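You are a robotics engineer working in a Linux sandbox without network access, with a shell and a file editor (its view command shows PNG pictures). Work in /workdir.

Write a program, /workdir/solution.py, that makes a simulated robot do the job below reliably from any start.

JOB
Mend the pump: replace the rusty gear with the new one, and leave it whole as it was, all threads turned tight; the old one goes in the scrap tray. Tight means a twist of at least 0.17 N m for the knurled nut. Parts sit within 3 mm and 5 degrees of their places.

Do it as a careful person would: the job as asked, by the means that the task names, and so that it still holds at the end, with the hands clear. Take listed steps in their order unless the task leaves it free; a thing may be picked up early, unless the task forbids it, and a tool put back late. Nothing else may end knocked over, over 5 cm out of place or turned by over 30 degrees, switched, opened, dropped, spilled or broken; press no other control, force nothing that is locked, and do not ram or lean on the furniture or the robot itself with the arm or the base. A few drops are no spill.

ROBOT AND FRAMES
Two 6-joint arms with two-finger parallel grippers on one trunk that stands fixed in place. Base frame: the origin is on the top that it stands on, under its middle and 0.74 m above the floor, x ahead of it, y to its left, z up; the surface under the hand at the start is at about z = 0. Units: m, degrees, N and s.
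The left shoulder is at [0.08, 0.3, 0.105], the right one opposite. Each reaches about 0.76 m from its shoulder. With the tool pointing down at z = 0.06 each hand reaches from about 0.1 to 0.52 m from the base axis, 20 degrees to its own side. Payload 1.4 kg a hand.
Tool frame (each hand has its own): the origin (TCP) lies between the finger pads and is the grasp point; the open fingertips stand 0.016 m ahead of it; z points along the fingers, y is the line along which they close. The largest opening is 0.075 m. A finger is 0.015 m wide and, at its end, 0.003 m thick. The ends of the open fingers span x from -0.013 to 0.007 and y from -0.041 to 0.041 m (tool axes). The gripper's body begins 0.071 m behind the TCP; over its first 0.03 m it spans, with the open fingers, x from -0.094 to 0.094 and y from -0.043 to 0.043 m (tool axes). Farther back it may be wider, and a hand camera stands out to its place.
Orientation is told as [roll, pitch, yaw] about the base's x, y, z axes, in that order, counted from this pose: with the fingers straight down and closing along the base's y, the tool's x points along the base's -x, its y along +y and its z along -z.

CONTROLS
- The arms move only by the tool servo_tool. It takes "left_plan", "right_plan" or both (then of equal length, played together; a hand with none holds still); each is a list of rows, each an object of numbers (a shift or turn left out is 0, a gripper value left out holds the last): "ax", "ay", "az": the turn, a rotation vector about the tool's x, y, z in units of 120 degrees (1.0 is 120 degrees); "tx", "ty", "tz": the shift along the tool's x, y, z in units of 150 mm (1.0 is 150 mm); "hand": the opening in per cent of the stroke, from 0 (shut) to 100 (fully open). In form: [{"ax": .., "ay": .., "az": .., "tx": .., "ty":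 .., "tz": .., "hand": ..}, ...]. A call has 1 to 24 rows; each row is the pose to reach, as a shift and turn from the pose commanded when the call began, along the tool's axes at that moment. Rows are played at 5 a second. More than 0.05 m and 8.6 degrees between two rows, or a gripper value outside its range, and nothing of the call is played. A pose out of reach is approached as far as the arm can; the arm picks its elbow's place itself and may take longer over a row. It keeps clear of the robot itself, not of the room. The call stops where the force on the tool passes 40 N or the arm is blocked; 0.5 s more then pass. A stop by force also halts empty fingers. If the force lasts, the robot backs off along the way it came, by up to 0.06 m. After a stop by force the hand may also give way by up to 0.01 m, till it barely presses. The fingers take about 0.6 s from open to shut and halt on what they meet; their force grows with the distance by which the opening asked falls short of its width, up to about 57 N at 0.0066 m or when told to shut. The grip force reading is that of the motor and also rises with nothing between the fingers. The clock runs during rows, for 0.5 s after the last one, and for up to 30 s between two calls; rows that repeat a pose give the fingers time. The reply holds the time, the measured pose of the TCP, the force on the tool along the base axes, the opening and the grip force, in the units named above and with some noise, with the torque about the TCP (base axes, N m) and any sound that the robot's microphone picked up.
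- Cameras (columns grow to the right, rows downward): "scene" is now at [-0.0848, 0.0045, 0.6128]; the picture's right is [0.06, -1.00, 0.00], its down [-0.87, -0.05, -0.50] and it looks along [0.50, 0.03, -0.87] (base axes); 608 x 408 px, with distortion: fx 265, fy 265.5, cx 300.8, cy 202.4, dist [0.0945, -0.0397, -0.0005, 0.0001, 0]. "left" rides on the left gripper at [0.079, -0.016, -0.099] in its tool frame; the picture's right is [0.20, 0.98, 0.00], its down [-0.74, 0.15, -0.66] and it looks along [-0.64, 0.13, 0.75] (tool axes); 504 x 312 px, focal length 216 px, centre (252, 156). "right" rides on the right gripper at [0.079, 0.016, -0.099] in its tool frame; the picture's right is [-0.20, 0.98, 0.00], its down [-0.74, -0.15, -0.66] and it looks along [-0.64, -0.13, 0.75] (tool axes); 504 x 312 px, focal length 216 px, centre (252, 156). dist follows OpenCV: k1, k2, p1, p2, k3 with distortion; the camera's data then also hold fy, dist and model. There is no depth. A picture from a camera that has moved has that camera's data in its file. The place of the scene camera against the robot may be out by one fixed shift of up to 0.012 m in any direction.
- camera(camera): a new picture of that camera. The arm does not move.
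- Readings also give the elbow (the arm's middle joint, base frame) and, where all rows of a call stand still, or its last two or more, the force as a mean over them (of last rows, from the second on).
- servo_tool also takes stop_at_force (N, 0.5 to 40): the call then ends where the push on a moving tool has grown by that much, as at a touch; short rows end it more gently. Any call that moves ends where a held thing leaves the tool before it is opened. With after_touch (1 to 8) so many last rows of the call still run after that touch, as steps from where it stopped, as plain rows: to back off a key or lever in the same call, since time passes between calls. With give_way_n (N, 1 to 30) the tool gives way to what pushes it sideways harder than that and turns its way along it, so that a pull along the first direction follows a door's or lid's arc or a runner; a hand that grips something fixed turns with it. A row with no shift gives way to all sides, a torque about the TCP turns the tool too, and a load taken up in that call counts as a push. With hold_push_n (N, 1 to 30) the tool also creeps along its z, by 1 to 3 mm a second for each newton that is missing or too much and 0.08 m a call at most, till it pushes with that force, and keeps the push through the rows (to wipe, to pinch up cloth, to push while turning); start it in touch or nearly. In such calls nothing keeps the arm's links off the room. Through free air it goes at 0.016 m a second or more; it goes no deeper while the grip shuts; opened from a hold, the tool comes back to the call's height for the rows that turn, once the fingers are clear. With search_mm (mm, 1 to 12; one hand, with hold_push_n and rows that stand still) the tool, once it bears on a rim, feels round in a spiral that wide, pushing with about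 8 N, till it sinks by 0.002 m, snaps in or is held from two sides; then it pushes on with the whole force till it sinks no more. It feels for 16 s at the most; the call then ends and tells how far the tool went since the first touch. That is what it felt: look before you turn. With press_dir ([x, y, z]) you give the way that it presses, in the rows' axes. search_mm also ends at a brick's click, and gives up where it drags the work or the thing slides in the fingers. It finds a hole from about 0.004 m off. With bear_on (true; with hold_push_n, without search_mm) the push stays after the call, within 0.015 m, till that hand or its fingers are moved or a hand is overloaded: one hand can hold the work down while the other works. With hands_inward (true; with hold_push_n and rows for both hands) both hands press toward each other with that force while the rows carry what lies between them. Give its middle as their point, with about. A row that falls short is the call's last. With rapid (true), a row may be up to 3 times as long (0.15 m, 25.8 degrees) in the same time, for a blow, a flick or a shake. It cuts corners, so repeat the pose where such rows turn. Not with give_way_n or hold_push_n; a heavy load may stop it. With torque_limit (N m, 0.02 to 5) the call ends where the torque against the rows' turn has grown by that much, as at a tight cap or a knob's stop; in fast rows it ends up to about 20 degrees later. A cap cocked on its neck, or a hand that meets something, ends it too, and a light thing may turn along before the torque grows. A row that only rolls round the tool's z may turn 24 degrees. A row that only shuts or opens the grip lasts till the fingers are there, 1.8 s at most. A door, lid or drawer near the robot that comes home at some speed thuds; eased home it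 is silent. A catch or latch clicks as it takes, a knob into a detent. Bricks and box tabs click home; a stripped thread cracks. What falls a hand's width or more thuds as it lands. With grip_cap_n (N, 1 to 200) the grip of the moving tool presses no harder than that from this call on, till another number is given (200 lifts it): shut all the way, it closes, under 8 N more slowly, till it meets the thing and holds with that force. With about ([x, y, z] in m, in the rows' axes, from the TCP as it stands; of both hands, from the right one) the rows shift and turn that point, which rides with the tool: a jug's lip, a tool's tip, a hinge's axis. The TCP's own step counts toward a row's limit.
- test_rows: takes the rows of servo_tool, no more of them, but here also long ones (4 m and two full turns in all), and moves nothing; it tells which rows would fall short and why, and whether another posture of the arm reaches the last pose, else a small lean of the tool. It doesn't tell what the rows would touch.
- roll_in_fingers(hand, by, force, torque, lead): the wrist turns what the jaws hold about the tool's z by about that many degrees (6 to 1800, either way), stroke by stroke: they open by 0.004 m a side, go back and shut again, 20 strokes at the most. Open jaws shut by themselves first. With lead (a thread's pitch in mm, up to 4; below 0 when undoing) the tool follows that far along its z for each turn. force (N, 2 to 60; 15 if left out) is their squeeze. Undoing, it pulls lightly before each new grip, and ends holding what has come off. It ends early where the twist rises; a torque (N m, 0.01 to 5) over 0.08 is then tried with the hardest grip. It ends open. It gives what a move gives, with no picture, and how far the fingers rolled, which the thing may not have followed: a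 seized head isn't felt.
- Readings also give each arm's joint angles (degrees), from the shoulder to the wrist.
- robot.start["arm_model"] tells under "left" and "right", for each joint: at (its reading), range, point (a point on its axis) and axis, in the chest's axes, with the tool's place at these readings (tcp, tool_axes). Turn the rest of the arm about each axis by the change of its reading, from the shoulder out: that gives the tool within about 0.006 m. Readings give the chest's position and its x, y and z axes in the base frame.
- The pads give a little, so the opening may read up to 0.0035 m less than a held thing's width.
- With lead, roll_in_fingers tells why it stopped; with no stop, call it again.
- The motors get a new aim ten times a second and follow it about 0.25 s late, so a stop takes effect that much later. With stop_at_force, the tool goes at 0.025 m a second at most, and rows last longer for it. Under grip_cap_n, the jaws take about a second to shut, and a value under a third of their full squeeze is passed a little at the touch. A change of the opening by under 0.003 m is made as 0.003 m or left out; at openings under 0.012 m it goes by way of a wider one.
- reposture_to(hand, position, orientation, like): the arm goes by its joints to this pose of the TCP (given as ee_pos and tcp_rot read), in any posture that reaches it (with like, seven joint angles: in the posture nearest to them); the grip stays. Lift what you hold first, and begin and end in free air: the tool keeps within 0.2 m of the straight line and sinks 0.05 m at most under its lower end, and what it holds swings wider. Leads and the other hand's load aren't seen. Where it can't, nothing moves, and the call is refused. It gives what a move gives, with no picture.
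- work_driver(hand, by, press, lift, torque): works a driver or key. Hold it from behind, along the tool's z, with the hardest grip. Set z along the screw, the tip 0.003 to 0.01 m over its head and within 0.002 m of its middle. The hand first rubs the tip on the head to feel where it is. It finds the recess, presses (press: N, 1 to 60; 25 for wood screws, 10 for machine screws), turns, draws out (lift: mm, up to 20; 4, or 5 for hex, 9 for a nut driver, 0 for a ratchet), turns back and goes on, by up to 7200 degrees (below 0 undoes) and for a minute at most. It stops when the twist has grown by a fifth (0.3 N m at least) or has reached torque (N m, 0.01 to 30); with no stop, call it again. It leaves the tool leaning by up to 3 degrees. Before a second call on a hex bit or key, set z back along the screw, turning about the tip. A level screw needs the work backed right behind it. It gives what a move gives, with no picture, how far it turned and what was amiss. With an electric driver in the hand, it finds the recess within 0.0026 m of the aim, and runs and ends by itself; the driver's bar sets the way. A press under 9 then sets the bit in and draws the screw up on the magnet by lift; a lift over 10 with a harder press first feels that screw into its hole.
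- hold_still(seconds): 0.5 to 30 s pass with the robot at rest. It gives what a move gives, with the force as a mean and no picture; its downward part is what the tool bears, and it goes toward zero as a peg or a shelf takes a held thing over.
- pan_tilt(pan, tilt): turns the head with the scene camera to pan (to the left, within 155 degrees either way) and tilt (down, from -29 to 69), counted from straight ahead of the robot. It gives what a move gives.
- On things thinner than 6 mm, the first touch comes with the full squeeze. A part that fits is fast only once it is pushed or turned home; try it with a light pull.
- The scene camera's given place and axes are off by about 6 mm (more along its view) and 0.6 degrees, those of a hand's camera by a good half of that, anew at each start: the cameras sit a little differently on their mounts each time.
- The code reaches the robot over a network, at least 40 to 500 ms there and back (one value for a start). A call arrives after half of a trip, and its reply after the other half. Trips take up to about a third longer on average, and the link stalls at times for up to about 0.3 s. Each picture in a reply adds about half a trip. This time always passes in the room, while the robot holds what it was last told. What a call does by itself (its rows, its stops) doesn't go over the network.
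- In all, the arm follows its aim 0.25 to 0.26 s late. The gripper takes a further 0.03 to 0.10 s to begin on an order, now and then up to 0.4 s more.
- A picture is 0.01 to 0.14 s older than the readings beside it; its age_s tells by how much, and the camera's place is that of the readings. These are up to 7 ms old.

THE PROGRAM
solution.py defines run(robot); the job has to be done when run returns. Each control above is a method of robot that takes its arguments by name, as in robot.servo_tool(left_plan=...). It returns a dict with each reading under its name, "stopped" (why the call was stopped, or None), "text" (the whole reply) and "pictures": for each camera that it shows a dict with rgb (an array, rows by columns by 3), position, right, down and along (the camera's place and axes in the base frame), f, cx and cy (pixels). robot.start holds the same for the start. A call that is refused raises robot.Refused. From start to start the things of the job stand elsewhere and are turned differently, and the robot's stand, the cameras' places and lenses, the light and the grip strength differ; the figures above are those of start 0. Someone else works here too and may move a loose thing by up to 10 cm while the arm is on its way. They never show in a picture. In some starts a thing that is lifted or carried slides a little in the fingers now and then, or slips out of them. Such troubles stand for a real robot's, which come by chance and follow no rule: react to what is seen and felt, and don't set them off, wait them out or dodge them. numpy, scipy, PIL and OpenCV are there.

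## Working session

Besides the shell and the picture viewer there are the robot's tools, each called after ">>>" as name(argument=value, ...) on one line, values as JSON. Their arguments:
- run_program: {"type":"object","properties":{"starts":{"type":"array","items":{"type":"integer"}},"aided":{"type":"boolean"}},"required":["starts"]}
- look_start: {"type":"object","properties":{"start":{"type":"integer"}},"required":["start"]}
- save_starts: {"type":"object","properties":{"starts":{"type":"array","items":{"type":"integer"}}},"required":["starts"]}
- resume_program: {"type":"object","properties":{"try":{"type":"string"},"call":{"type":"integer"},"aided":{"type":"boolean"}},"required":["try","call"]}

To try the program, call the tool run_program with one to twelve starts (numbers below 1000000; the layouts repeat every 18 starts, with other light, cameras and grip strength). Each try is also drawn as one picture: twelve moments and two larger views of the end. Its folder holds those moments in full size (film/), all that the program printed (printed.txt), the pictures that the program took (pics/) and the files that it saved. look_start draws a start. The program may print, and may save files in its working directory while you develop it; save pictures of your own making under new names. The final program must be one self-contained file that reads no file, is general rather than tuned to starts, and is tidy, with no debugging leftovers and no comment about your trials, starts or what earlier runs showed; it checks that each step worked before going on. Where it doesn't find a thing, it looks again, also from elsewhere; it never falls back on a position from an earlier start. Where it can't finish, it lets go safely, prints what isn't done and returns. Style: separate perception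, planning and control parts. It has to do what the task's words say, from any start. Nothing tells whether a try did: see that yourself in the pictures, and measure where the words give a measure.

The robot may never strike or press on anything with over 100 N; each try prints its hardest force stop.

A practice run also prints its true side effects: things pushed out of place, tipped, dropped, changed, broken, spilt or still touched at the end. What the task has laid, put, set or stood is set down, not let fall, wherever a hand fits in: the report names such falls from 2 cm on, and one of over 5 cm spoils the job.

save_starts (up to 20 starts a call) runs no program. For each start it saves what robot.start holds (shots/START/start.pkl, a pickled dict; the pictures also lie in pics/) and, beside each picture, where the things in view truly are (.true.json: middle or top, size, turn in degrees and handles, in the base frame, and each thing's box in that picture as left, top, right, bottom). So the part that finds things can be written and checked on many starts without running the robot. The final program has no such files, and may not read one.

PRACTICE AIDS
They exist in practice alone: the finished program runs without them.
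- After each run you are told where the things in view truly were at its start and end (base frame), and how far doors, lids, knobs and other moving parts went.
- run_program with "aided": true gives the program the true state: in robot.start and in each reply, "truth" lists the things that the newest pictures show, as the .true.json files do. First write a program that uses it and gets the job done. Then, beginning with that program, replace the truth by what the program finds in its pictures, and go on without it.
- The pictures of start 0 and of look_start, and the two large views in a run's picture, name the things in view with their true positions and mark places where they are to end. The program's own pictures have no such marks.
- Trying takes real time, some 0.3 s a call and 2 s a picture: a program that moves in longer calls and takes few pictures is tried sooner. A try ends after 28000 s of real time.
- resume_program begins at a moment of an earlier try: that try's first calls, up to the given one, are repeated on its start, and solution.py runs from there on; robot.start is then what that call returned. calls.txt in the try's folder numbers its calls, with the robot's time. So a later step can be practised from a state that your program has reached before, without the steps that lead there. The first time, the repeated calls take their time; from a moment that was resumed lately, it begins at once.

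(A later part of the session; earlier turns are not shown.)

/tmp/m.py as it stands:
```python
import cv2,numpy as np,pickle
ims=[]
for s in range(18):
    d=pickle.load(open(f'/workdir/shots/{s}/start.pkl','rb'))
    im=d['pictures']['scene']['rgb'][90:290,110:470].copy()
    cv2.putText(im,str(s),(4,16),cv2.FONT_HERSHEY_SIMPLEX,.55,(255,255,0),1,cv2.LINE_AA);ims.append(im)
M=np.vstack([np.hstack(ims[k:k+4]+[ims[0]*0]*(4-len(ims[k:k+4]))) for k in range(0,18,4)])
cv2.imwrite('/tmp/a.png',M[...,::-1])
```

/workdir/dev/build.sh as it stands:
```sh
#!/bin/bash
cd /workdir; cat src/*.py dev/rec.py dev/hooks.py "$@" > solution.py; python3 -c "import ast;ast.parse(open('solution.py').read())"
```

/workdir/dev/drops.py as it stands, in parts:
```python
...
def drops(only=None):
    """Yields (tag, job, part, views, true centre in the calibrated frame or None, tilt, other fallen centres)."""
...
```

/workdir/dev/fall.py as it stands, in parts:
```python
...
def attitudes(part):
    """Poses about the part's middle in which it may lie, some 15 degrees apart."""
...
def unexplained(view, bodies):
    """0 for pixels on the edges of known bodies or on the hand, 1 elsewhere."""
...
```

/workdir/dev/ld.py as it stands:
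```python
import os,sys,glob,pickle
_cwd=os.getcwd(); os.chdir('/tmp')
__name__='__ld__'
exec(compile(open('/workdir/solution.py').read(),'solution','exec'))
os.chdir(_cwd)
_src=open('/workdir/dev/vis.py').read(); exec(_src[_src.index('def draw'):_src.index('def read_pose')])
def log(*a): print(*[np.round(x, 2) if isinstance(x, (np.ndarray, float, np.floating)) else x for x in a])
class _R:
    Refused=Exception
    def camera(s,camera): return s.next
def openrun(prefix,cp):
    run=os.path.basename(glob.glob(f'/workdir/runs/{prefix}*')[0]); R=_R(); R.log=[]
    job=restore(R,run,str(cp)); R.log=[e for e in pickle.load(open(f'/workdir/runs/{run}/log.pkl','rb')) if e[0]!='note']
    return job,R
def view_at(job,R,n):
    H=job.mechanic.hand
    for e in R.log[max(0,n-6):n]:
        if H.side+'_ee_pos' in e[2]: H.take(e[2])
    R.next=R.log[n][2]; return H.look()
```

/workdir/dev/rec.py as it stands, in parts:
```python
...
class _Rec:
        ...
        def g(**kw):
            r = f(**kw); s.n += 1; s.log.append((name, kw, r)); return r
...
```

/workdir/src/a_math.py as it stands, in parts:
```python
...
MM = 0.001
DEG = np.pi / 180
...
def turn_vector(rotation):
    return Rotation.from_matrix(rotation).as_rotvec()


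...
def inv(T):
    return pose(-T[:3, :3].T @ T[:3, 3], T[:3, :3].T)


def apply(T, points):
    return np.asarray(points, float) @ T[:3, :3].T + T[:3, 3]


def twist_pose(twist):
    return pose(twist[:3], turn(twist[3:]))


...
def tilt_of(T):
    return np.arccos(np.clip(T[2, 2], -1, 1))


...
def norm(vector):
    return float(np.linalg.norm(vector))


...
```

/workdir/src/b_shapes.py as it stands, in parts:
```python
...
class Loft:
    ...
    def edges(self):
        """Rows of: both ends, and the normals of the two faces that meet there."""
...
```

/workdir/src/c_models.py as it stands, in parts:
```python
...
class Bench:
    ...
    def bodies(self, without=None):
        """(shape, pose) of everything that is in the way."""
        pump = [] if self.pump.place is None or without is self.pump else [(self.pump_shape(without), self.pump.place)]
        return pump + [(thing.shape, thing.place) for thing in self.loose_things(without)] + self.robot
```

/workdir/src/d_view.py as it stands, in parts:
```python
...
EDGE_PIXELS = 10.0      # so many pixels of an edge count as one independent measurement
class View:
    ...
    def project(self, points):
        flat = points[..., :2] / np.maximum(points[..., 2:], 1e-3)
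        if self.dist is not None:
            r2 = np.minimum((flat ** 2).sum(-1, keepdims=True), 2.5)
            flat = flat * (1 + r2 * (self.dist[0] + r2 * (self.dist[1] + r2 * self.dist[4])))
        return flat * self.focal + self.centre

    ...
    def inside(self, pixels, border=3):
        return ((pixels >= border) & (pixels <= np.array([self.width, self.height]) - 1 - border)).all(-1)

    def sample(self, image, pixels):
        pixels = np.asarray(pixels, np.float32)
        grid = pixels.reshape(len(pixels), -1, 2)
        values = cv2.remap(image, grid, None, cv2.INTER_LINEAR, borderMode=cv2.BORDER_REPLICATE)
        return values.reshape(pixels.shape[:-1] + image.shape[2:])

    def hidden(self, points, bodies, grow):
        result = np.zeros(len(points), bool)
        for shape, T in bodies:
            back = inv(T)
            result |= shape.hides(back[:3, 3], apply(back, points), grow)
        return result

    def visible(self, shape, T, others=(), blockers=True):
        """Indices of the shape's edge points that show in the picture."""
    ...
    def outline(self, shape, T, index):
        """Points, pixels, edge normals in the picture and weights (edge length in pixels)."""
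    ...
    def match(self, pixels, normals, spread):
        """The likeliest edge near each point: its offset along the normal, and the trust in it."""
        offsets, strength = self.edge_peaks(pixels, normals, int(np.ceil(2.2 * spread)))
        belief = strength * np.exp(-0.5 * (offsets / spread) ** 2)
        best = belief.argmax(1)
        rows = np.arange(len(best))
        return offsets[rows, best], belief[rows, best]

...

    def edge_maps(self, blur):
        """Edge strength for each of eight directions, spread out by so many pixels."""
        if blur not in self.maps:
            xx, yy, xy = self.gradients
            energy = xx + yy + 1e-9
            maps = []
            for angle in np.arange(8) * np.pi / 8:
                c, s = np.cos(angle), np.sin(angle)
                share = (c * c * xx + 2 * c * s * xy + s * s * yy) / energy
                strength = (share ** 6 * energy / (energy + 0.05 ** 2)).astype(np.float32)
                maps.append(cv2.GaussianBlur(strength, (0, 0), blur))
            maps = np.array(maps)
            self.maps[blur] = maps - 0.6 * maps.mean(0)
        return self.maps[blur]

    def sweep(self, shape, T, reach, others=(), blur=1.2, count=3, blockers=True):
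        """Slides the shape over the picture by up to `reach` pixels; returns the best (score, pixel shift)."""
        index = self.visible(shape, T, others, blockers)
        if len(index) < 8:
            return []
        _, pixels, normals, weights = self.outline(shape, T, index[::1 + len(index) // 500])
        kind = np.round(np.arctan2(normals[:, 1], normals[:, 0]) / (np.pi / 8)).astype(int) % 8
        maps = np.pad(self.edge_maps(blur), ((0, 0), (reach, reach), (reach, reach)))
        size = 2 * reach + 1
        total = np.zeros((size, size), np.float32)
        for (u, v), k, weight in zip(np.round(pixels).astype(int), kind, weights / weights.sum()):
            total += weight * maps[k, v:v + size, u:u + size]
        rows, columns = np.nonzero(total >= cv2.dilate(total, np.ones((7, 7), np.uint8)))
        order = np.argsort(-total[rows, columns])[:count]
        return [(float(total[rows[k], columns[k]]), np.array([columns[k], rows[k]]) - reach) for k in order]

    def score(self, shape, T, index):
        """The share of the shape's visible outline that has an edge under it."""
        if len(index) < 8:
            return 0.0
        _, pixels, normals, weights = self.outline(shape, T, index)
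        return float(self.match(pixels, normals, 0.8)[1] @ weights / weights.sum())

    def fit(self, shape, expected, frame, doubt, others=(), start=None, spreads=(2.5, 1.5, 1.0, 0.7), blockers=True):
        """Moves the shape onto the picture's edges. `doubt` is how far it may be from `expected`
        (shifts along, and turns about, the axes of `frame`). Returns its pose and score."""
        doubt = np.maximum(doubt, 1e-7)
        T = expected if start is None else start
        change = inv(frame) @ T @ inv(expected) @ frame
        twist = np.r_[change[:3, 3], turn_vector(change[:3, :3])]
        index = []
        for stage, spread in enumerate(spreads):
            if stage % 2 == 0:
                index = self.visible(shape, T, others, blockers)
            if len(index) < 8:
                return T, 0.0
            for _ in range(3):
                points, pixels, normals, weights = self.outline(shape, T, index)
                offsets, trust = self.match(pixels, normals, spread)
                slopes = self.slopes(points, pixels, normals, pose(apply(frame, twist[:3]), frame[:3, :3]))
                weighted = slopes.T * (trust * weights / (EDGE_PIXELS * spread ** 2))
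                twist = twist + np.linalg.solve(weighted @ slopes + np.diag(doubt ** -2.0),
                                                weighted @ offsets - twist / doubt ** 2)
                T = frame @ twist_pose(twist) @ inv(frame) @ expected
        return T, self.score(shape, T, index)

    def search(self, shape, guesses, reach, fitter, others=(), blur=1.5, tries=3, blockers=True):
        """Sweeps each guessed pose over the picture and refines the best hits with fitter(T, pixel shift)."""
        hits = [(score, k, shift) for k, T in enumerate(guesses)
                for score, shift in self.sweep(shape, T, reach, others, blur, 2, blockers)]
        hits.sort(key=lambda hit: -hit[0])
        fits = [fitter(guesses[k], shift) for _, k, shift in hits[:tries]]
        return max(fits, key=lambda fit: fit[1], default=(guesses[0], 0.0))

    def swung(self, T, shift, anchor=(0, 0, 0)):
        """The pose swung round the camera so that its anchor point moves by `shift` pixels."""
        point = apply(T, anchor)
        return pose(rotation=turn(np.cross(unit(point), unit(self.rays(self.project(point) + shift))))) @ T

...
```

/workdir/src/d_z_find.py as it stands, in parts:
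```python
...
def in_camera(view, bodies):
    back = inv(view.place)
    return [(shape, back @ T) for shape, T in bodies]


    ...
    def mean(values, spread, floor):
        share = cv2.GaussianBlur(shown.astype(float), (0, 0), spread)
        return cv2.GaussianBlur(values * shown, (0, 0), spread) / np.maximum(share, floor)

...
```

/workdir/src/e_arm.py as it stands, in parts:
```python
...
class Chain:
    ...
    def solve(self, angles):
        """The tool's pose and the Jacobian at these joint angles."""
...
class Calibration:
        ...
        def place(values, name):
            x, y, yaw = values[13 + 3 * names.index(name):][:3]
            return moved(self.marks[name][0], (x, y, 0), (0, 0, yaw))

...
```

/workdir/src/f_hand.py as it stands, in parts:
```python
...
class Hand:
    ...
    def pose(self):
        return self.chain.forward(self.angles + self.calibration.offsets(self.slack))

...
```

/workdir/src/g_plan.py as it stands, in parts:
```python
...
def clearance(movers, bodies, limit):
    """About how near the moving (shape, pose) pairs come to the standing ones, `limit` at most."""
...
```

View /tmp/a.png

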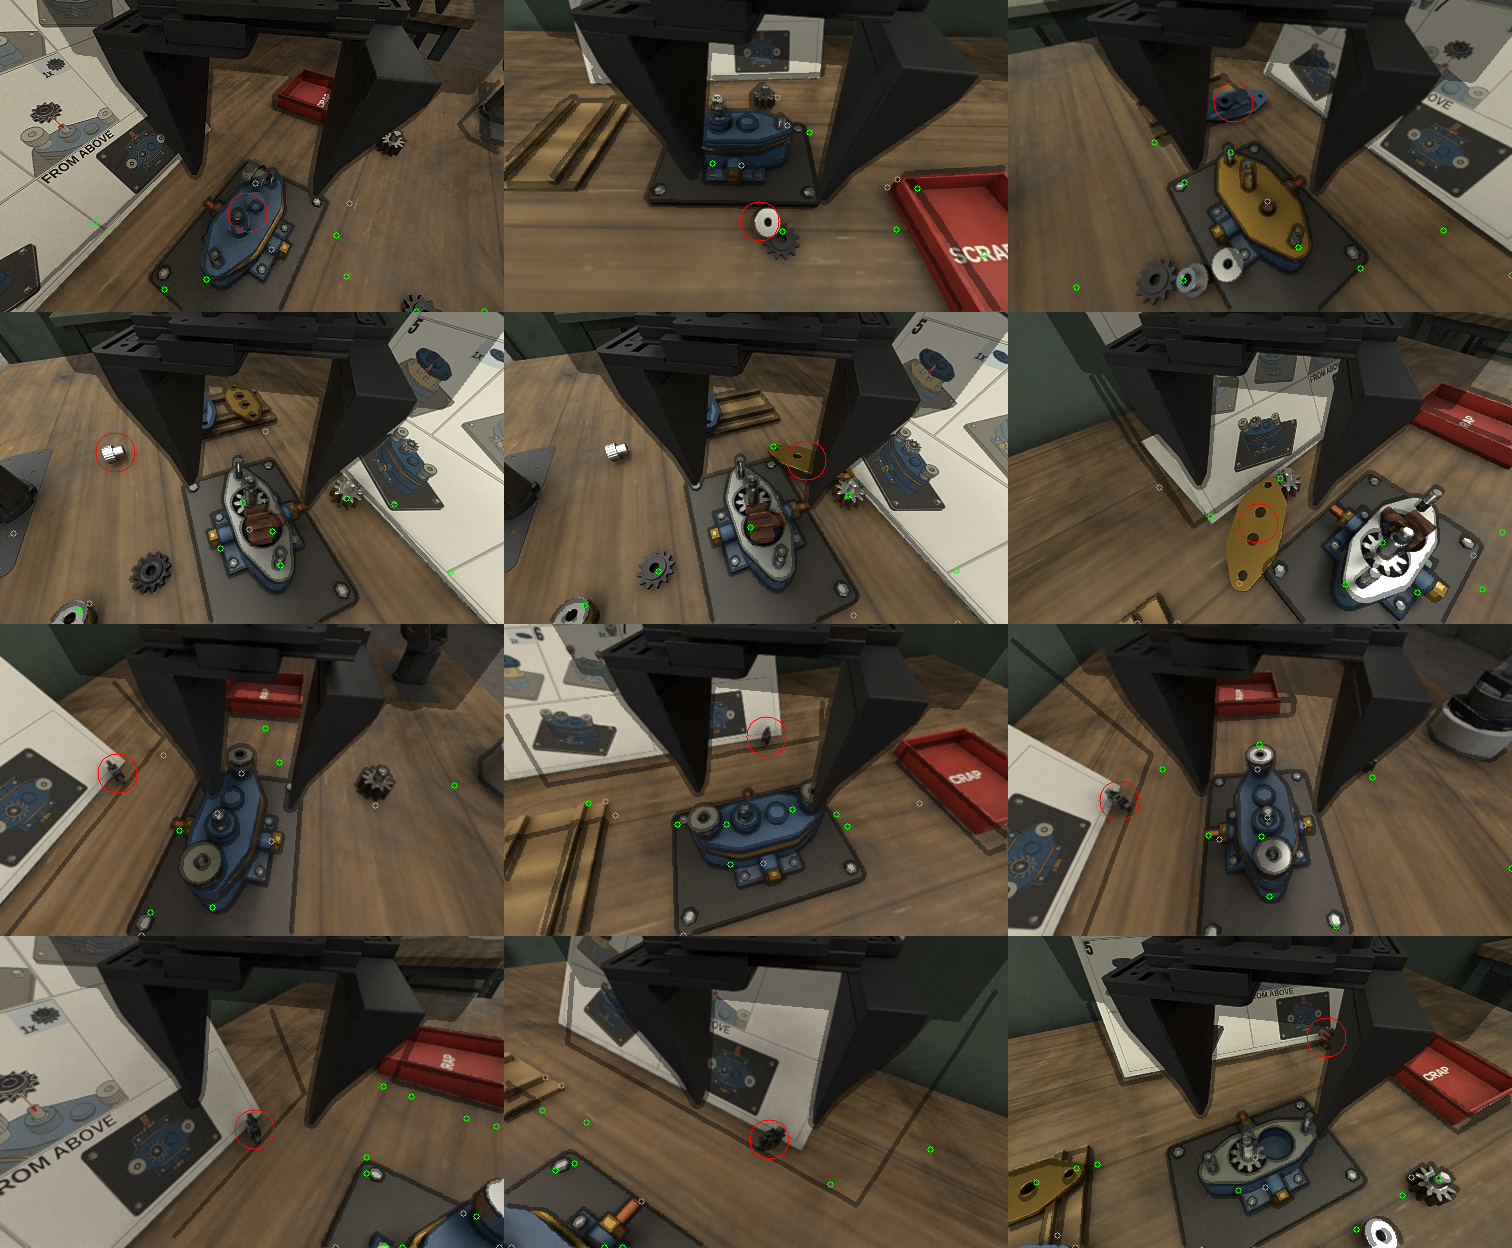

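```bash
cd /workdir && python3 - <<'E'
import re
p='src/d_view.py'; s=open(p).read()
old=s[s.index("    def sweep("):s.index("    def score(")]
new='''    def sweep(self, shape, T, reach, others=(), blur=1.2, count=3, blockers=True):
        """Slides the shape over the picture by up to `reach` pixels; returns the best (score, pixel shift)."""
        index = self.visible(shape, T, others, blockers)
        if len(index) < 8:
            return []
        _, pixels, normals, weights = self.outline(shape, T, index[::1 + len(index) // 400])
        kind = np.round(np.arctan2(normals[:, 1], normals[:, 0]) / (np.pi / 8)).astype(int) % 8
        maps, size = self.edge_maps(blur, reach), 2 * reach + 1
        total = np.zeros((size, size), np.float32)
        for (u, v), k, weight in zip(np.round(pixels).astype(int).tolist(), kind.tolist(), (weights / weights.sum()).tolist()):
            total += weight * maps[k, v:v + size, u:u + size]
        rows, columns = np.nonzero(total >= cv2.dilate(total, np.ones((7, 7), np.uint8)))
        order = np.argsort(-total[rows, columns])[:count]
        return [(float(total[rows[k], columns[k]]), np.array([columns[k], rows[k]]) - reach) for k in order]

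'''
s=s.replace(old,new)
old=s[s.index("    def edge_maps("):s.index("    def sweep(")]
new='''    def edge_maps(self, blur, border):
        """Edge strength for each of eight directions, spread out by so many pixels, with a blank border."""
        if (blur, border) not in self.maps:
            xx, yy, xy = self.gradients
            energy = xx + yy + 1e-9
            maps = []
            for angle in np.arange(8) * np.pi / 8:
                c, s = np.cos(angle), np.sin(angle)
                share = (c * c * xx + 2 * c * s * xy + s * s * yy) / energy
                strength = (share ** 6 * energy / (energy + 0.05 ** 2)).astype(np.float32)
                maps.append(cv2.GaussianBlur(strength, (0, 0), blur))
            maps = np.array(maps)
            self.maps[blur, border] = np.pad(maps - 0.6 * maps.mean(0), ((0, 0), (border, border), (border, border)))
        return self.maps[blur, border]

'''
s=s.replace(old,new)
open(p,'w').write(s)
E
dev/build.sh dev/m.py
cat > dev/fall2.py <<'E'
exec(open('/workdir/dev/fall.py').read())
def merit(view, shape, T, others):
    index = view.visible(shape, T, others)
    if len(index) < 8: return 0, 0, 0
    _, pixels, normals, weights = view.outline(shape, T, index)
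    trust = view.match(pixels, normals, 0.8)[1]
    free = view.sample(view.mask.astype(np.float32), pixels[:, None])[:, 0]
    return trust @ weights / weights.sum(), weights.sum() * norm(T[:3, 3]) / view.focal[0] / MM, (free @ weights) / weights.sum()
def lay(view, part, point, bodies, reach, tries=10):
    back, others = inv(view.place), in_camera(view, bodies)
    guesses = [back @ pose(point) @ A for A in attitudes(part)]
    pixels = int(reach * view.focal[0] / norm(point - view.place[:3, 3])) + 2
    doubt = np.r_[[8 * MM] * 3, [12 * DEG] * 3]
    hits = [(score, k, shift) for k, T in enumerate(guesses) for score, shift in view.sweep(part.shape, T, pixels, (), 1.5, 1)]
    hits.sort(key=lambda h: -h[0]); fits = []
    for s, k, shift in hits[:tries]:
        T = view.swung(guesses[k], shift, part.middle)
        T, score = view.fit(part.shape, T, T @ pose(part.middle), doubt, (), spreads=(2.5, 2, 1.5, 1.0, 0.7, 0.7))
        fits.append((view.place @ T, *merit(view, part.shape, T, []), s))
    return fits
if __name__ == '__ld__' and sys.argv[0].endswith('fall2.py'):
    out = []
    for tag, job, part, views, centre, tilt, others in drops(sys.argv[2:]):
        if centre is None: continue
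        B = job.bench; B.pump.place = job.mechanic.pump_mean; B.leaflet.place = None
        for v in views[-2:]:
            c = apply(inv(v.place), centre[None]); px = v.project(c)[0]
            if not (v.inside(px[None], 12)[0] and c[0, 2] > 0.03 and not v.hidden(c, v.blockers + in_camera(v, B.bodies()), 0)[0]): continue
            v.mask = unexplained(v, B.bodies()); t0 = time.time()
            fits = lay(v, part, centre + np.array([4, -4, 4]) * MM, B.bodies(), 12 * MM, 16)
            out.append((tag, v.call, centre, tilt, fits))
            best = sorted(fits, key=lambda f: -f[1]); 
            print(f'{tag:20s} {v.call} tilt {tilt:3d} {time.time() - t0:.1f}s |', ' | '.join(f'#{[id(x) for x in fits].index(id(f))} t{tilt_of(f[0]) / DEG:.0f} e{norm(apply(f[0], part.middle) - centre) / MM:.0f} s{f[1]:.2f} L{f[2]:.0f}' for f in best[:1] + [g for g in best if abs(g[0][:3, 2] @ best[0][0][:3, 2] - 1) > 0.06][:2]), flush=True)
    pickle.dump(out, open(sys.argv[1], 'wb'))
E
(OMP_NUM_THREADS=1 python3 dev/fall2.py /tmp/f1.pkl nut > /tmp/f1.txt &) ; OMP_NUM_THREADS=1 python3 dev/fall2.py /tmp/f2.pkl sprocket gear; cat /tmp/f1.txt
```

```text
027s18:sprocket      30 tilt   0 0.3s | #11 t2 e4 s0.52 L260 | #15 t54 e4 s0.37 L261 | #5 t36 e5 s0.34 L270
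027s18:sprocket      32 tilt   0 0.3s | #1 t4 e2 s0.48 L254 | #15 t94 e4 s0.33 L133 | #5 t23 e3 s0.33 L267
027s20:sprocket      33 tilt   0 0.3s | #0 t2 e2 s0.45 L264 | #10 t54 e3 s0.33 L262 | #13 t53 e3 s0.32 L262
027s20:sprocket      35 tilt   0 0.3s | #0 t2 e1 s0.43 L260 | #3 t99 e2 s0.34 L137 | #12 t26 e1 s0.32 L274
027s21:sprocket      32 tilt  18 0.3s | #7 t64 e23 s0.52 L146 | #3 t85 e22 s0.36 L129 | #4 t85 e22 s0.36 L131
027s21:sprocket      34 tilt  18 0.3s | #2 t55 e15 s0.49 L179 | #15 t98 e4 s0.30 L136 | #12 t88 e8 s0.28 L133
027s22:sprocket      33 tilt  24 0.3s | #4 t23 e3 s0.45 L257 | #15 t96 e16 s0.37 L191 | #10 t96 e16 s0.35 L194
027s22:sprocket      35 tilt  24 0.3s | #6 t21 e2 s0.52 L278 | #14 t36 e2 s0.48 L276 | #0 t66 e17 s0.37 L112
027s26:sprocket      34 tilt   0 0.3s | #7 t3 e2 s0.44 L257 | #13 t98 e5 s0.36 L138 | #2 t98 e5 s0.36 L134
027s26:sprocket      36 tilt   0 0.3s | #5 t6 e2 s0.42 L259 | #4 t22 e1 s0.32 L273 | #3 t39 e2 s0.32 L272
027s27:sprocket      32 tilt   0 0.3s | #7 t6 e1 s0.38 L264 | #13 t99 e5 s0.30 L137 | #14 t19 e4 s0.30 L264
027s27:sprocket      34 tilt   0 0.3s | #0 t3 e1 s0.36 L265 | #3 t91 e9 s0.28 L134 | #2 t90 e9 s0.27 L133
027s29:rusty gear    166 tilt 101 0.8s | #4 t101 e1 s0.32 L299 | #3 t73 e5 s0.27 L264 | #6 t74 e5 s0.27 L263
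027s29:rusty gear    168 tilt 101 0.8s | #2 t62 e15 s0.40 L362 | #4 t96 e2 s0.32 L288 | #3 t95 e2 s0.30 L299
027s29:new gear      190 tilt   0 0.8s | #3 t1 e3 s0.46 L376 | #7 t64 e20 s0.41 L359 | #9 t64 e17 s0.39 L347
027s29:new gear      192 tilt   0 0.9s | #11 t2 e1 s0.50 L375 | #5 t28 e2 s0.41 L306 | #2 t59 e19 s0.37 L344
027s29:sprocket      232 tilt   0 0.3s | #2 t2 e1 s0.43 L262 | #12 t100 e4 s0.36 L140 | #15 t31 e2 s0.30 L273
027s29:sprocket      234 tilt   0 0.3s | #12 t10 e3 s0.40 L267 | #4 t98 e4 s0.37 L135 | #9 t99 e3 s0.34 L138
027s32:sprocket      32 tilt  90 0.3s | #2 t56 e18 s0.36 L182 | #6 t94 e5 s0.32 L148 | #9 t94 e5 s0.31 L149
027s32:sprocket      34 tilt  90 0.3s | #4 t91 e1 s0.47 L132 | #1 t53 e15 s0.41 L126 | #0 t53 e15 s0.41 L124
027s33:rusty gear    171 tilt  90 0.9s | #0 t89 e4 s0.44 L316 | #10 t91 e12 s0.36 L379 | #12 t101 e10 s0.36 L267
027s33:rusty gear    173 tilt  90 0.8s | #2 t89 e4 s0.38 L297 | #4 t91 e9 s0.34 L409 | #14 t126 e7 s0.27 L379
027s33:new gear      192 tilt 127 0.8s | #4 t93 e16 s0.34 L267 | #12 t76 e7 s0.33 L381 | #11 t75 e6 s0.32 L373
027s33:new gear      194 tilt 127 0.9s | #3 t52 e12 s0.50 L376 | #5 t128 e4 s0.50 L223 | #8 t128 e4 s0.49 L222
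027s33:sprocket      234 tilt 180 0.3s | #4 t3 e2 s0.46 L261 | #3 t99 e5 s0.33 L137 | #6 t34 e4 s0.33 L274
027s33:sprocket      236 tilt 180 0.3s | #0 t9 e3 s0.49 L278 | #7 t51 e3 s0.37 L267 | #8 t52 e2 s0.34 L265
027s34:rusty gear    164 tilt  84 0.8s | #1 t104 e3 s0.37 L346 | #5 t84 e1 s0.37 L367 | #7 t83 e1 s0.37 L369
027s34:rusty gear    166 tilt  84 0.9s | #0 t51 e28 s0.44 L339 | #5 t96 e10 s0.30 L344 | #11 t97 e10 s0.28 L299
027s34:new gear      185 tilt  90 0.9s | #2 t87 e5 s0.47 L311 | #4 t92 e13 s0.39 L332 | #3 t93 e12 s0.38 L298
027s34:new gear      187 tilt  90 0.9s | #3 t83 e2 s0.38 L321 | #0 t120 e8 s0.37 L304 | #15 t57 e4 s0.32 L376
027s34:sprocket      226 tilt  13 0.3s | #1 t68 e25 s0.59 L145 | #11 t13 e3 s0.51 L260 | #15 t13 e1 s0.51 L258
027s34:sprocket      228 tilt  13 0.3s | #5 t58 e21 s0.51 L183 | #13 t9 e2 s0.47 L260 | #11 t6 e2 s0.47 L258
027s35:sprocket      32 tilt 180 0.3s | #6 t103 e22 s0.56 L150 | #2 t77 e23 s0.53 L119 | #9 t75 e15 s0.51 L188
027s35:sprocket      34 tilt 180 0.3s | #1 t62 e17 s0.58 L149 | #13 t93 e8 s0.33 L133 | #12 t86 e12 s0.29 L130
025s6:sprocket       25 tilt 153 0.3s | #15 t95 e4 s0.30 L145 | #13 t35 e21 s0.26 L204 | #0 t64 e18 s0.26 L134
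025s16:sprocket      385 tilt  49 0.4s | #8 t95 e15 s0.36 L154 | #12 t79 e19 s0.32 L179 | #4 t95 e12 s0.31 L126
025s16:sprocket      388 tilt  49 0.3s | #12 t48 e3 s0.46 L225 | #2 t90 e14 s0.45 L146 | #0 t90 e14 s0.44 L141
027s18:first nut     72 tilt  84 0.2s | #3 t85 e3 s0.56 L180 | #1 t97 e7 s0.40 L132 | #8 t110 e7 s0.39 L170
027s18:first nut     74 tilt  84 0.2s | #1 t115 e11 s0.45 L165 | #14 t96 e4 s0.44 L168 | #12 t51 e18 s0.38 L166
027s18:second nut    113 tilt   0 0.2s | #0 t1 e1 s0.63 L185 | #8 t63 e12 s0.53 L181 | #13 t65 e13 s0.52 L182
027s18:second nut    115 tilt   0 0.2s | #6 t3 e3 s0.69 L185 | #11 t65 e12 s0.55 L182 | #12 t66 e12 s0.55 L182
027s22:first nut     75 tilt 180 0.2s | #3 t180 e4 s0.65 L175 | #6 t152 e5 s0.57 L160 | #9 t2 e9 s0.57 L179
027s22:first nut     77 tilt 180 0.2s | #7 t178 e3 s0.66 L176 | #4 t2 e7 s0.58 L179 | #8 t5 e7 s0.57 L171
027s22:second nut    117 tilt  33 0.2s | #1 t32 e2 s0.56 L185 | #4 t31 e7 s0.43 L155 | #9 t29 e6 s0.42 L156
027s22:second nut    119 tilt  33 0.2s | #9 t18 e9 s0.72 L158 | #2 t32 e5 s0.67 L183 | #10 t31 e6 s0.67 L185
027s26:first nut     78 tilt  90 0.2s | #0 t110 e6 s0.47 L168 | #2 t92 e5 s0.47 L171 | #12 t92 e5 s0.46 L170
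027s26:first nut     80 tilt  90 0.2s | #2 t91 e3 s0.54 L178 | #13 t146 e5 s0.45 L163 | #1 t143 e4 s0.45 L161
027s26:second nut    119 tilt 158 0.2s | #12 t158 e1 s0.69 L171 | #8 t24 e10 s0.66 L143 | #7 t31 e10 s0.66 L149
027s26:second nut    121 tilt 158 0.2s | #3 t23 e6 s0.84 L154 | #2 t158 e3 s0.74 L166 | #5 t158 e2 s0.73 L169
027s27:first nut     72 tilt 160 0.2s | #8 t162 e1 s0.65 L170 | #7 t27 e9 s0.62 L155 | #5 t23 e8 s0.61 L152
027s27:first nut     74 tilt 160 0.2s | #0 t21 e2 s0.89 L153 | #4 t162 e8 s0.71 L170 | #7 t161 e8 s0.69 L168
027s27:second nut    115 tilt   0 0.2s | #9 t30 e9 s0.68 L157 | #6 t2 e2 s0.62 L183 | #10 t3 e2 s0.61 L185
027s27:second nut    117 tilt   0 0.2s | #3 t2 e3 s0.65 L181 | #8 t27 e7 s0.63 L158 | #4 t23 e5 s0.61 L158
027s29:first nut     212 tilt  90 0.2s | #2 t91 e3 s0.57 L179 | #3 t145 e4 s0.45 L162 | #0 t142 e3 s0.44 L162
027s29:first nut     214 tilt  90 0.2s | #1 t89 e4 s0.43 L172 | #0 t114 e9 s0.38 L130 | #4 t53 e8 s0.38 L169
027s32:first nut     74 tilt   0 0.2s | #2 t0 e1 s0.71 L184 | #9 t31 e12 s0.66 L154 | #5 t34 e11 s0.63 L151
027s32:first nut     76 tilt   0 0.2s | #15 t1 e2 s0.69 L184 | #14 t29 e8 s0.57 L156 | #9 t59 e11 s0.55 L180
027s32:second nut    114 tilt 180 0.2s | #4 t178 e4 s0.74 L167 | #1 t25 e7 s0.68 L143 | #8 t29 e7 s0.66 L146
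027s32:second nut    116 tilt 180 0.2s | #3 t177 e3 s0.69 L169 | #10 t5 e4 s0.57 L179 | #12 t7 e4 s0.56 L178
027s33:first nut     213 tilt  90 0.2s | #3 t78 e6 s0.52 L169 | #15 t91 e1 s0.42 L177 | #2 t106 e6 s0.40 L152
027s33:first nut     215 tilt  90 0.2s | #4 t113 e13 s0.50 L168 | #13 t81 e19 s0.47 L167 | #10 t86 e5 s0.47 L136
027s34:first nut     206 tilt  90 0.2s | #5 t91 e3 s0.50 L175 | #2 t139 e4 s0.40 L164 | #0 t110 e8 s0.33 L131
027s34:first nut     208 tilt  90 0.2s | #3 t91 e3 s0.50 L172 | #0 t139 e3 s0.41 L156 | #11 t115 e8 s0.37 L162
027s35:first nut     74 tilt   0 0.2s | #3 t25 e7 s0.75 L157 | #7 t1 e4 s0.70 L182 | #8 t147 e6 s0.60 L186
027s35:first nut     76 tilt   0 0.2s | #3 t0 e2 s0.72 L181 | #9 t30 e9 s0.65 L159 | #5 t31 e8 s0.64 L156
025s10:first nut     63 tilt 180 0.2s | #1 t174 e2 s0.63 L199 | #2 t40 e5 s0.56 L179 | #5 t41 e4 s0.55 L177
```

```bash
cd /workdir && python3 - <<'E'
p='src/d_view.py'; s=open(p).read()
old=s[s.index("    def fit(self"):s.index("    def search(")]
new='''    def pull(self, shape, T, index, frame, spread):
        """Normal equations for the shift and turn in `frame` that brings the shape's points onto edges."""
        if len(index) < 8:
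            return np.zeros((6, 6)), np.zeros(6)
        points, pixels, normals, weights = self.outline(shape, T, index)
        offsets, trust = self.match(pixels, normals, spread)
        slopes = self.slopes(points, pixels, normals, frame)
        weighted = slopes.T * (trust * weights / (EDGE_PIXELS * spread ** 2))
        return weighted @ slopes, weighted @ offsets

    def fit(self, shape, expected, frame, doubt, others=(), start=None, spreads=(2.5, 1.5, 1.0, 0.7), blockers=True):
        """Moves the shape onto the picture's edges. `doubt` is how far it may be from `expected`
        (shifts along, and turns about, the axes of `frame`). Returns its pose and score."""
        T = expected if start is None else start
        change = inv(frame) @ T @ inv(expected) @ frame
        twist = np.r_[change[:3, 3], turn_vector(change[:3, :3])]
        index = []
        for stage, spread in enumerate(spreads):
            if stage % 2 == 0:
                index = self.visible(shape, T, others, blockers)
            for _ in range(3):
                stiffness, force = self.pull(shape, T, index, pose(apply(frame, twist[:3]), frame[:3, :3]), spread)
                twist = twist + np.linalg.solve(stiffness + np.diag(doubt ** -2.0), force - twist / doubt ** 2)
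                T = frame @ twist_pose(twist) @ inv(frame) @ expected
        return T, self.score(shape, T, index)

'''
s=s.replace(old,new)
open(p,'w').write(s)
E
dev/build.sh dev/m.py
cat > dev/fall3.py <<'E'
exec(open('/workdir/dev/fall2.py').read())
def fit_together(views, part, T, bodies):
    shape = part.shape; backs = [inv(v.place) for v in views]
    damping = np.diag(np.r_[[4 * MM] * 3, [8 * DEG] * 3] ** -2.0)
    for spread in (3.5, 2.5, 1.8, 1.3):
        index = [v.visible(shape, b @ T) for v, b in zip(views, backs)]
        for _ in range(3):
            frame = pose(apply(T, part.middle))
            pulls = [v.pull(shape, b @ T, i, b @ frame, spread) for v, b, i in zip(views, backs, index)]
            T = frame @ twist_pose(np.linalg.solve(sum(p[0] for p in pulls) + damping, sum(p[1] for p in pulls))) @ inv(frame) @ T
    out = []
    for v, b in zip(views, backs):
        others = in_camera(v, bodies)
        S, score = v.fit(shape, b @ T, pose(apply(b @ T, part.middle)), np.r_[[0.7 * MM] * 3, [1 * DEG] * 3], others, spreads=(1.2, 0.8))
        out.append(merit(v, shape, S, others))
    return T, np.array(out)
if __name__ == '__ld__' and sys.argv[0].endswith('fall3.py'):
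    out = []
    for tag, job, part, views, centre, tilt, others in drops(sys.argv[2:]):
        if centre is None: continue
        B = job.bench; B.pump.place = job.mechanic.pump_mean; B.leaflet.place = None
        good = []
        for v in views:
            c = apply(inv(v.place), centre[None]); px = v.project(c)[0]
            if (v.inside(px[None], 12)[0] and c[0, 2] > 0.03 and not v.hidden(c, v.blockers + in_camera(v, B.bodies()), 0)[0]): good.append(v)
        good = good[-3:]; t0 = time.time(); fits = []
        for v in good:
            v.mask = unexplained(v, B.bodies())
        for v in good[-2:]:
            fits += [f[0] for f in sorted(lay(v, part, centre + np.array([4, -4, 4]) * MM, B.bodies(), 12 * MM if part.is_round else 25 * MM, 24), key=lambda f: -f[2] * (f[1] - 0.15))[:8]]
        fits = [fit_together(good, part, T, B.bodies()) for T in fits]
        fits = [(T, m, apply(T, part.shape.corners)[:, 2].min(), clearance([(part.shape, T)], B.bodies(), 0.03)) for T, m in fits]
        out.append((tag, centre, tilt, part.middle, fits))
        best = sorted(fits, key=lambda f: -(f[1][:, 1] * (f[1][:, 0] - 0.15)).mean())
        print(f'{tag:20s} tilt {tilt:3d} {len(good)} {time.time() - t0:.1f}s |', ' | '.join(f't{tilt_of(f[0]) / DEG:.0f} e{norm(apply(f[0], part.middle) - centre) / MM:.0f} s{f[1][:, 0].mean():.2f} m{(f[1][:, 1] * (f[1][:, 0] - 0.15)).mean():.0f} z{f[2] / MM:.0f} c{f[3] / MM:.0f}' for f in best[:1] + [g for g in best if abs(abs(g[0][:3, 2] @ best[0][0][:3, 2]) - 1) > 0.06 or 'nut' in tag and g[0][:3, 2] @ best[0][0][:3, 2] < 0][:2]), flush=True)
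    pickle.dump(out, open(sys.argv[1], 'wb'))
E
(OMP_NUM_THREADS=1 python3 dev/fall3.py /tmp/f1.pkl nut plate > /tmp/f1.txt &) ; OMP_NUM_THREADS=1 python3 dev/fall3.py /tmp/f2.pkl sprocket gear cover; cat /tmp/f1.txt
```

```text
027s18:sprocket      tilt   0 3 1.3s | t2 e2 s0.42 m72 z0 c30
027s18:cover         tilt   0 3 2.7s | t3 e1 s0.56 m244 z49 c-6
027s20:sprocket      tilt   0 3 1.4s | t1 e1 s0.46 m93 z1 c28
027s21:sprocket      tilt  18 3 1.4s | t17 e1 s0.37 m56 z77 c-5 | t65 e24 s0.32 m28 z78 c14 | t73 e22 s0.29 m18 z78 c11
027s22:sprocket      tilt  24 3 1.4s | t23 e2 s0.44 m71 z-1 c0 | t96 e17 s0.18 m5 z-13 c-3 | t98 e17 s0.17 m0 z-14 c-3
027s22:cover         tilt   0 3 3.0s | t4 e2 s0.58 m263 z48 c-5
027s26:sprocket      tilt   0 3 1.4s | t1 e1 s0.46 m92 z1 c30
027s26:cover         tilt   0 3 2.9s | t3 e1 s0.59 m258 z49 c-6
027s27:sprocket      tilt   0 3 1.4s | t1 e1 s0.40 m79 z-0 c25 | t29 e4 s0.21 m17 z-3 c28 | t33 e4 s0.21 m16 z-2 c26
027s27:cover         tilt  19 3 3.0s | t18 e3 s0.65 m344 z-1 c-5
027s29:rusty gear    tilt 101 3 3.3s | t99 e3 s0.33 m50 z35 c-9 | t63 e14 s0.25 m33 z35 c-9 | t72 e16 s0.24 m28 z34 c-9
027s29:new gear      tilt   0 3 3.4s | t1 e4 s0.47 m124 z-3 c30 | t29 e2 s0.30 m49 z-6 c30 | t29 e2 s0.30 m49 z-5 c30
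027s29:sprocket      tilt   0 3 1.4s | t1 e1 s0.45 m87 z0 c26 | t100 e5 s0.21 m9 z-14 c30 | t100 e4 s0.20 m7 z-13 c29
027s29:cover         tilt   0 3 3.1s | t2 e3 s0.72 m385 z5 c-2
027s32:sprocket      tilt  90 3 1.3s | t91 e2 s0.37 m50 z-2 c30 | t68 e3 s0.26 m17 z1 c30 | t52 e14 s0.24 m15 z3 c30
027s32:cover         tilt   0 3 2.9s | t4 e1 s0.54 m226 z49 c-6 | t155 e12 s0.39 m75 z36 c-8 | t155 e12 s0.39 m75 z35 c-9
027s33:rusty gear    tilt  90 3 3.4s | t88 e4 s0.38 m75 z1 c30 | t121 e7 s0.22 m27 z-1 c30 | t123 e7 s0.22 m27 z-1 c30
027s33:new gear      tilt 127 3 3.6s | t53 e12 s0.37 m83 z0 c26 | t26 e7 s0.25 m32 z-4 c24 | t26 e7 s0.25 m31 z-4 c24
027s33:sprocket      tilt 180 3 1.5s | t1 e2 s0.50 m104 z1 c30
027s33:cover         tilt   0 3 3.1s | t2 e2 s0.75 m417 z3 c25
027s34:rusty gear    tilt  84 3 3.4s | t84 e2 s0.37 m70 z30 c-14 | t56 e20 s0.23 m27 z35 c-9 | t50 e26 s0.23 m26 z42 c-2
027s34:new gear      tilt  90 3 3.4s | t93 e12 s0.33 m69 z-3 c30
027s34:sprocket      tilt  13 3 1.5s | t13 e1 s0.46 m83 z0 c1 | t70 e23 s0.23 m9 z-5 c-1 | t70 e17 s0.21 m8 z-4 c-1
027s34:cover         tilt  19 3 3.4s | t20 e1 s0.75 m387 z2 c-1
027s35:sprocket      tilt 180 3 1.6s | t1 e1 s0.39 m66 z-1 c1 | t93 e20 s0.33 m21 z-23 c-3 | t117 e22 s0.27 m20 z-9 c-3
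025s6:sprocket       tilt 153 1 0.6s | t99 e17 s0.31 m33 z1 c30 | t83 e6 s0.29 m20 z-5 c30 | t90 e9 s0.27 m17 z-8 c30
025s16:sprocket      tilt  49 2 1.5s | t50 e1 s0.42 m59 z60 c-1 | t100 e21 s0.24 m15 z76 c10 | t81 e18 s0.24 m13 z70 c6
027s18:first nut     tilt  84 3 1.1s | t85 e3 s0.45 m48 z-3 c3 | t23 e7 s0.28 m21 z-9 c6 | t146 e3 s0.26 m17 z-7 c3
027s18:second nut    tilt   0 3 1.1s | t1 e2 s0.68 m99 z67 c-6 | t67 e13 s0.24 m16 z76 c4 | t53 e9 s0.21 m11 z71 c2
027s22:first nut     tilt 180 3 1.1s | t179 e5 s0.55 m64 z-4 c29 | t2 e16 s0.49 m58 z-16 c29 | t2 e16 s0.49 m57 z-16 c29
027s22:second nut    tilt  33 3 1.1s | t33 e2 s0.59 m82 z1 c10 | t146 e13 s0.40 m40 z8 c13 | t31 e7 s0.32 m26 z2 c13
027s26:first nut     tilt  90 3 1.2s | t91 e4 s0.47 m56 z-4 c10 | t93 e5 s0.30 m24 z-6 c12 | t147 e5 s0.29 m22 z-10 c10
027s26:second nut    tilt 158 3 1.1s | t159 e1 s0.71 m99 z-0 c1 | t22 e7 s0.51 m61 z-4 c-1 | t22 e7 s0.51 m60 z-5 c-1
027s27:first nut     tilt 160 3 1.2s | t162 e1 s0.62 m87 z1 c1 | t15 e10 s0.54 m73 z-7 c1 | t16 e9 s0.52 m67 z-7 c1
027s27:second nut    tilt   0 3 1.2s | t2 e1 s0.61 m87 z7 c1 | t30 e5 s0.37 m38 z9 c-1
027s29:first nut     tilt  90 3 1.2s | t90 e4 s0.47 m57 z-5 c30 | t161 e7 s0.26 m22 z-9 c30 | t58 e6 s0.27 m21 z-3 c30
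027s29:wear plate    tilt 166 3 1.8s | t14 e3 s0.70 m278 z-3 c-1 | t61 e10 s0.23 m45 z-25 c13
027s32:first nut     tilt   0 3 1.2s | t1 e1 s0.67 m102 z-1 c28 | t37 e5 s0.35 m35 z1 c24 | t38 e5 s0.34 m34 z1 c24
027s32:second nut    tilt 180 3 1.1s | t177 e1 s0.69 m103 z0 c21 | t8 e11 s0.56 m82 z-12 c20 | t8 e11 s0.56 m82 z-12 c20
027s33:first nut     tilt  90 3 1.2s | t88 e1 s0.45 m50 z6 c-1 | t99 e5 s0.34 m27 z5 c-2 | t102 e4 s0.30 m25 z4 c-3
027s33:wear plate    tilt 180 3 1.8s | t2 e3 s0.74 m328 z-4 c30
027s34:first nut     tilt  90 3 1.2s | t91 e2 s0.52 m79 z-0 c17 | t6 e9 s0.31 m34 z-10 c19 | t162 e4 s0.27 m27 z-4 c21
027s34:wear plate    tilt  10 3 1.9s | t11 e3 s0.69 m240 z-2 c-0 | t62 e20 s0.27 m35 z-39 c-3 | t20 e8 s0.20 m23 z-4 c-3
027s35:first nut     tilt   0 3 1.2s | t0 e1 s0.67 m104 z-0 c26
025s10:first nut     tilt 180 1 0.5s | t176 e5 s0.63 m95 z-5 c30 | t84 e5 s0.48 m72 z-5 c30 | t41 e4 s0.56 m71 z-5 c30
```

```bash
cd /workdir
for d in runs/023_* runs/025_* runs/027_*; do echo -n "$d: "; awk '/===== 3/{f=1} /===== 4|DROP/{f=0} /CHECKPOINT 3/{f=1} f' $d/log.txt | grep -E "closed on|drawn|in hand|SLIPPED" | head -8 | sed -E 's/^[0-9]+ +//; s/closed on sprocket/o/; s/drawn ([0-9.]+) ([-0-9.]+) \[ *[-0-9.]+ +[-0-9.]+ +([-0-9.]+) *\]/\1:\2(\3)/; s/in hand sprocket ([0-9.]+) \[[^]]*\] ([0-9.]+) \[ *([-0-9.]+) +([-0-9.]+) +([-0-9.]+).*/ slid \5/' | cut -c1-40 | tr '\n' ' '; echo; done
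```

```text
runs/023_start1: o 33.1 57.6 12.0:1.16(-13.)  24.0:1.41(-19.4)  31.0:2.24(-24.6)  38.0:2.66(-27.2)  45.0:49.26(-3.) heard: pop  slid 0.98 
runs/023_start3: o 33.0 57.2 12.0:0.94(-10.5)  24.0:25.49(-1.6) heard: pop  slid 0.31 
runs/023_start4: o 32.8 53.6 12.0:1.1(-10.)  24.0:23.78(-3.9) heard: pop  slid 0.55 
runs/023_start5: o 33.1 49.7 12.0:0.5(-12.8)  24.0:1.12(-18.4)  31.0:30.75(-2.2) heard: pop  slid 0.73 
runs/023_start7: 
runs/023_start9: o 33.0 60.5 12.0:1.46(-14.2)  24.0:2.2(-18.3)  31.0:2.81(-21.1)  38.0:41.02(-0.3) heard: pop  slid 0.99 
runs/025_start10: o 33.0 60.4 12.0:1.01(-12.6)  24.0:1.98(-19.5)  31.0:30.44(-2.3) heard: pop  slid 0.87 
runs/025_start11: o 33.0 60.4 12.0:0.88(-12.4)  24.0:21.59(-1.3) heard: pop  slid -0.15 
runs/025_start12: o 33.0 53.8 12.0:0.78(-8.5)  24.0:1.89(-17.9)  31.0:2.18(-21.2)  38.0:38.64(-3.2) heard: pop  slid 0.97 
runs/025_start13: o 33.0 50.1 12.0:10.52(-3.4) heard: pop 24.0:23.31(-2.3)   slid 1.73 
runs/025_start14: o 33.1 49.9 12.0:0.8(-11.8)  24.0:21.96(-2.5) heard: pop  slid 0.59 
runs/025_start15: o 33.1 54.7 12.0:1.56(-12.5)  24.0:2.55(-19.8)  31.0:32.22(-2.8) heard: pop  slid 1.31 
runs/025_start16: o 33.1 57.8 12.0:0.85(-13.3)  24.0:0.85(-18.4)  31.0:1.34(-22.)  38.0:38.81(-2.3) heard: pop  slid 1.15 
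runs/025_start2: o 33.0 56.1 12.0:1.33(-13.5)  24.0:18.4(-4.2) heard: pop  slid 1.21 
runs/025_start6: o 33.0 56.3 12.0:1.15(-11.1)  24.0:1.67(-19.7)  31.0:2.61(-23.2)  SLIPPED sprocket 0.0 heard: pop | stoppe 
runs/025_start7: o 32.9 50.3 12.0:1.3(-14.7)  24.0:2.78(-21.)  31.0:3.37(-24.3)  38.0:38.79(-2.5) heard: pop  slid 0.92 
runs/025_start8: o 33.0 54.7 12.0:1.0(-13.)  24.0:18.5(-4.4) heard: pop  slid 0.64 
runs/025_start9: o 33.0 60.1 12.0:1.52(-10.)  24.0:2.63(-16.)  31.0:3.34(-18.9)  38.0:42.93(-0.3) heard: pop  slid 1.41 
runs/027_start18: o 32.9 57.2 12.0:1.4(-12.5)  24.0:24.71(-3.4) heard: pop 
runs/027_start19: o 33.0 57.9 12.0:0.98(-13.)  24.0:24.42(-4.2) heard: pop  slid 0.51 
runs/027_start20: o 32.9 55.9 12.0:0.73(-10.7)  24.0:1.65(-15.2)  31.0:29.61(-4.3) heard: pop 
runs/027_start21: o 33.0 56.9 12.0:1.34(-12.2)  24.0:1.86(-18.5)  31.0:2.69(-23.8)  38.0:43.43(-1.9) heard: pop 
runs/027_start22: o 33.0 54.1 12.0:1.5(-13.9)  24.0:2.05(-23.3)  31.0:33.47(-0.6) heard: pop 
runs/027_start26: o 33.1 55.1 12.0:1.08(-11.9)  24.0:1.94(-19.7)  31.0:2.56(-19.6)  38.0:40.48(-2.7) heard: pop 
runs/027_start27: o 33.0 59.8 12.0:1.51(-11.9)  24.0:2.77(-15.9)  31.0:26.7(-1.4) heard: pop 
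runs/027_start29: o 32.9 60.3 12.0:0.99(-11.8)  24.0:1.77(-20.2)  31.0:2.23(-23.5)  38.0:34.5(-3.8) heard: pop  slid 1.1 
runs/027_start32: o 33.2 50.2 12.0:0.82(-13.4)  24.0:1.49(-20.4)  31.0:1.96(-21.9)  38.0:42.2(-0.9) heard: pop 
runs/027_start33: o 33.1 54.9 12.0:1.54(-12.9)  24.0:24.16(-2.4) heard: pop  slid 0.46 
runs/027_start34: o 33.0 58.2 12.0:0.72(-12.1)  24.0:1.15(-17.9)  31.0:30.99(-4.6) heard: pop  slid 0.54 
runs/027_start35: o 32.8 60.3 12.0:0.82(-11.3)  24.0:23.01(-2.9) heard: pop 
```

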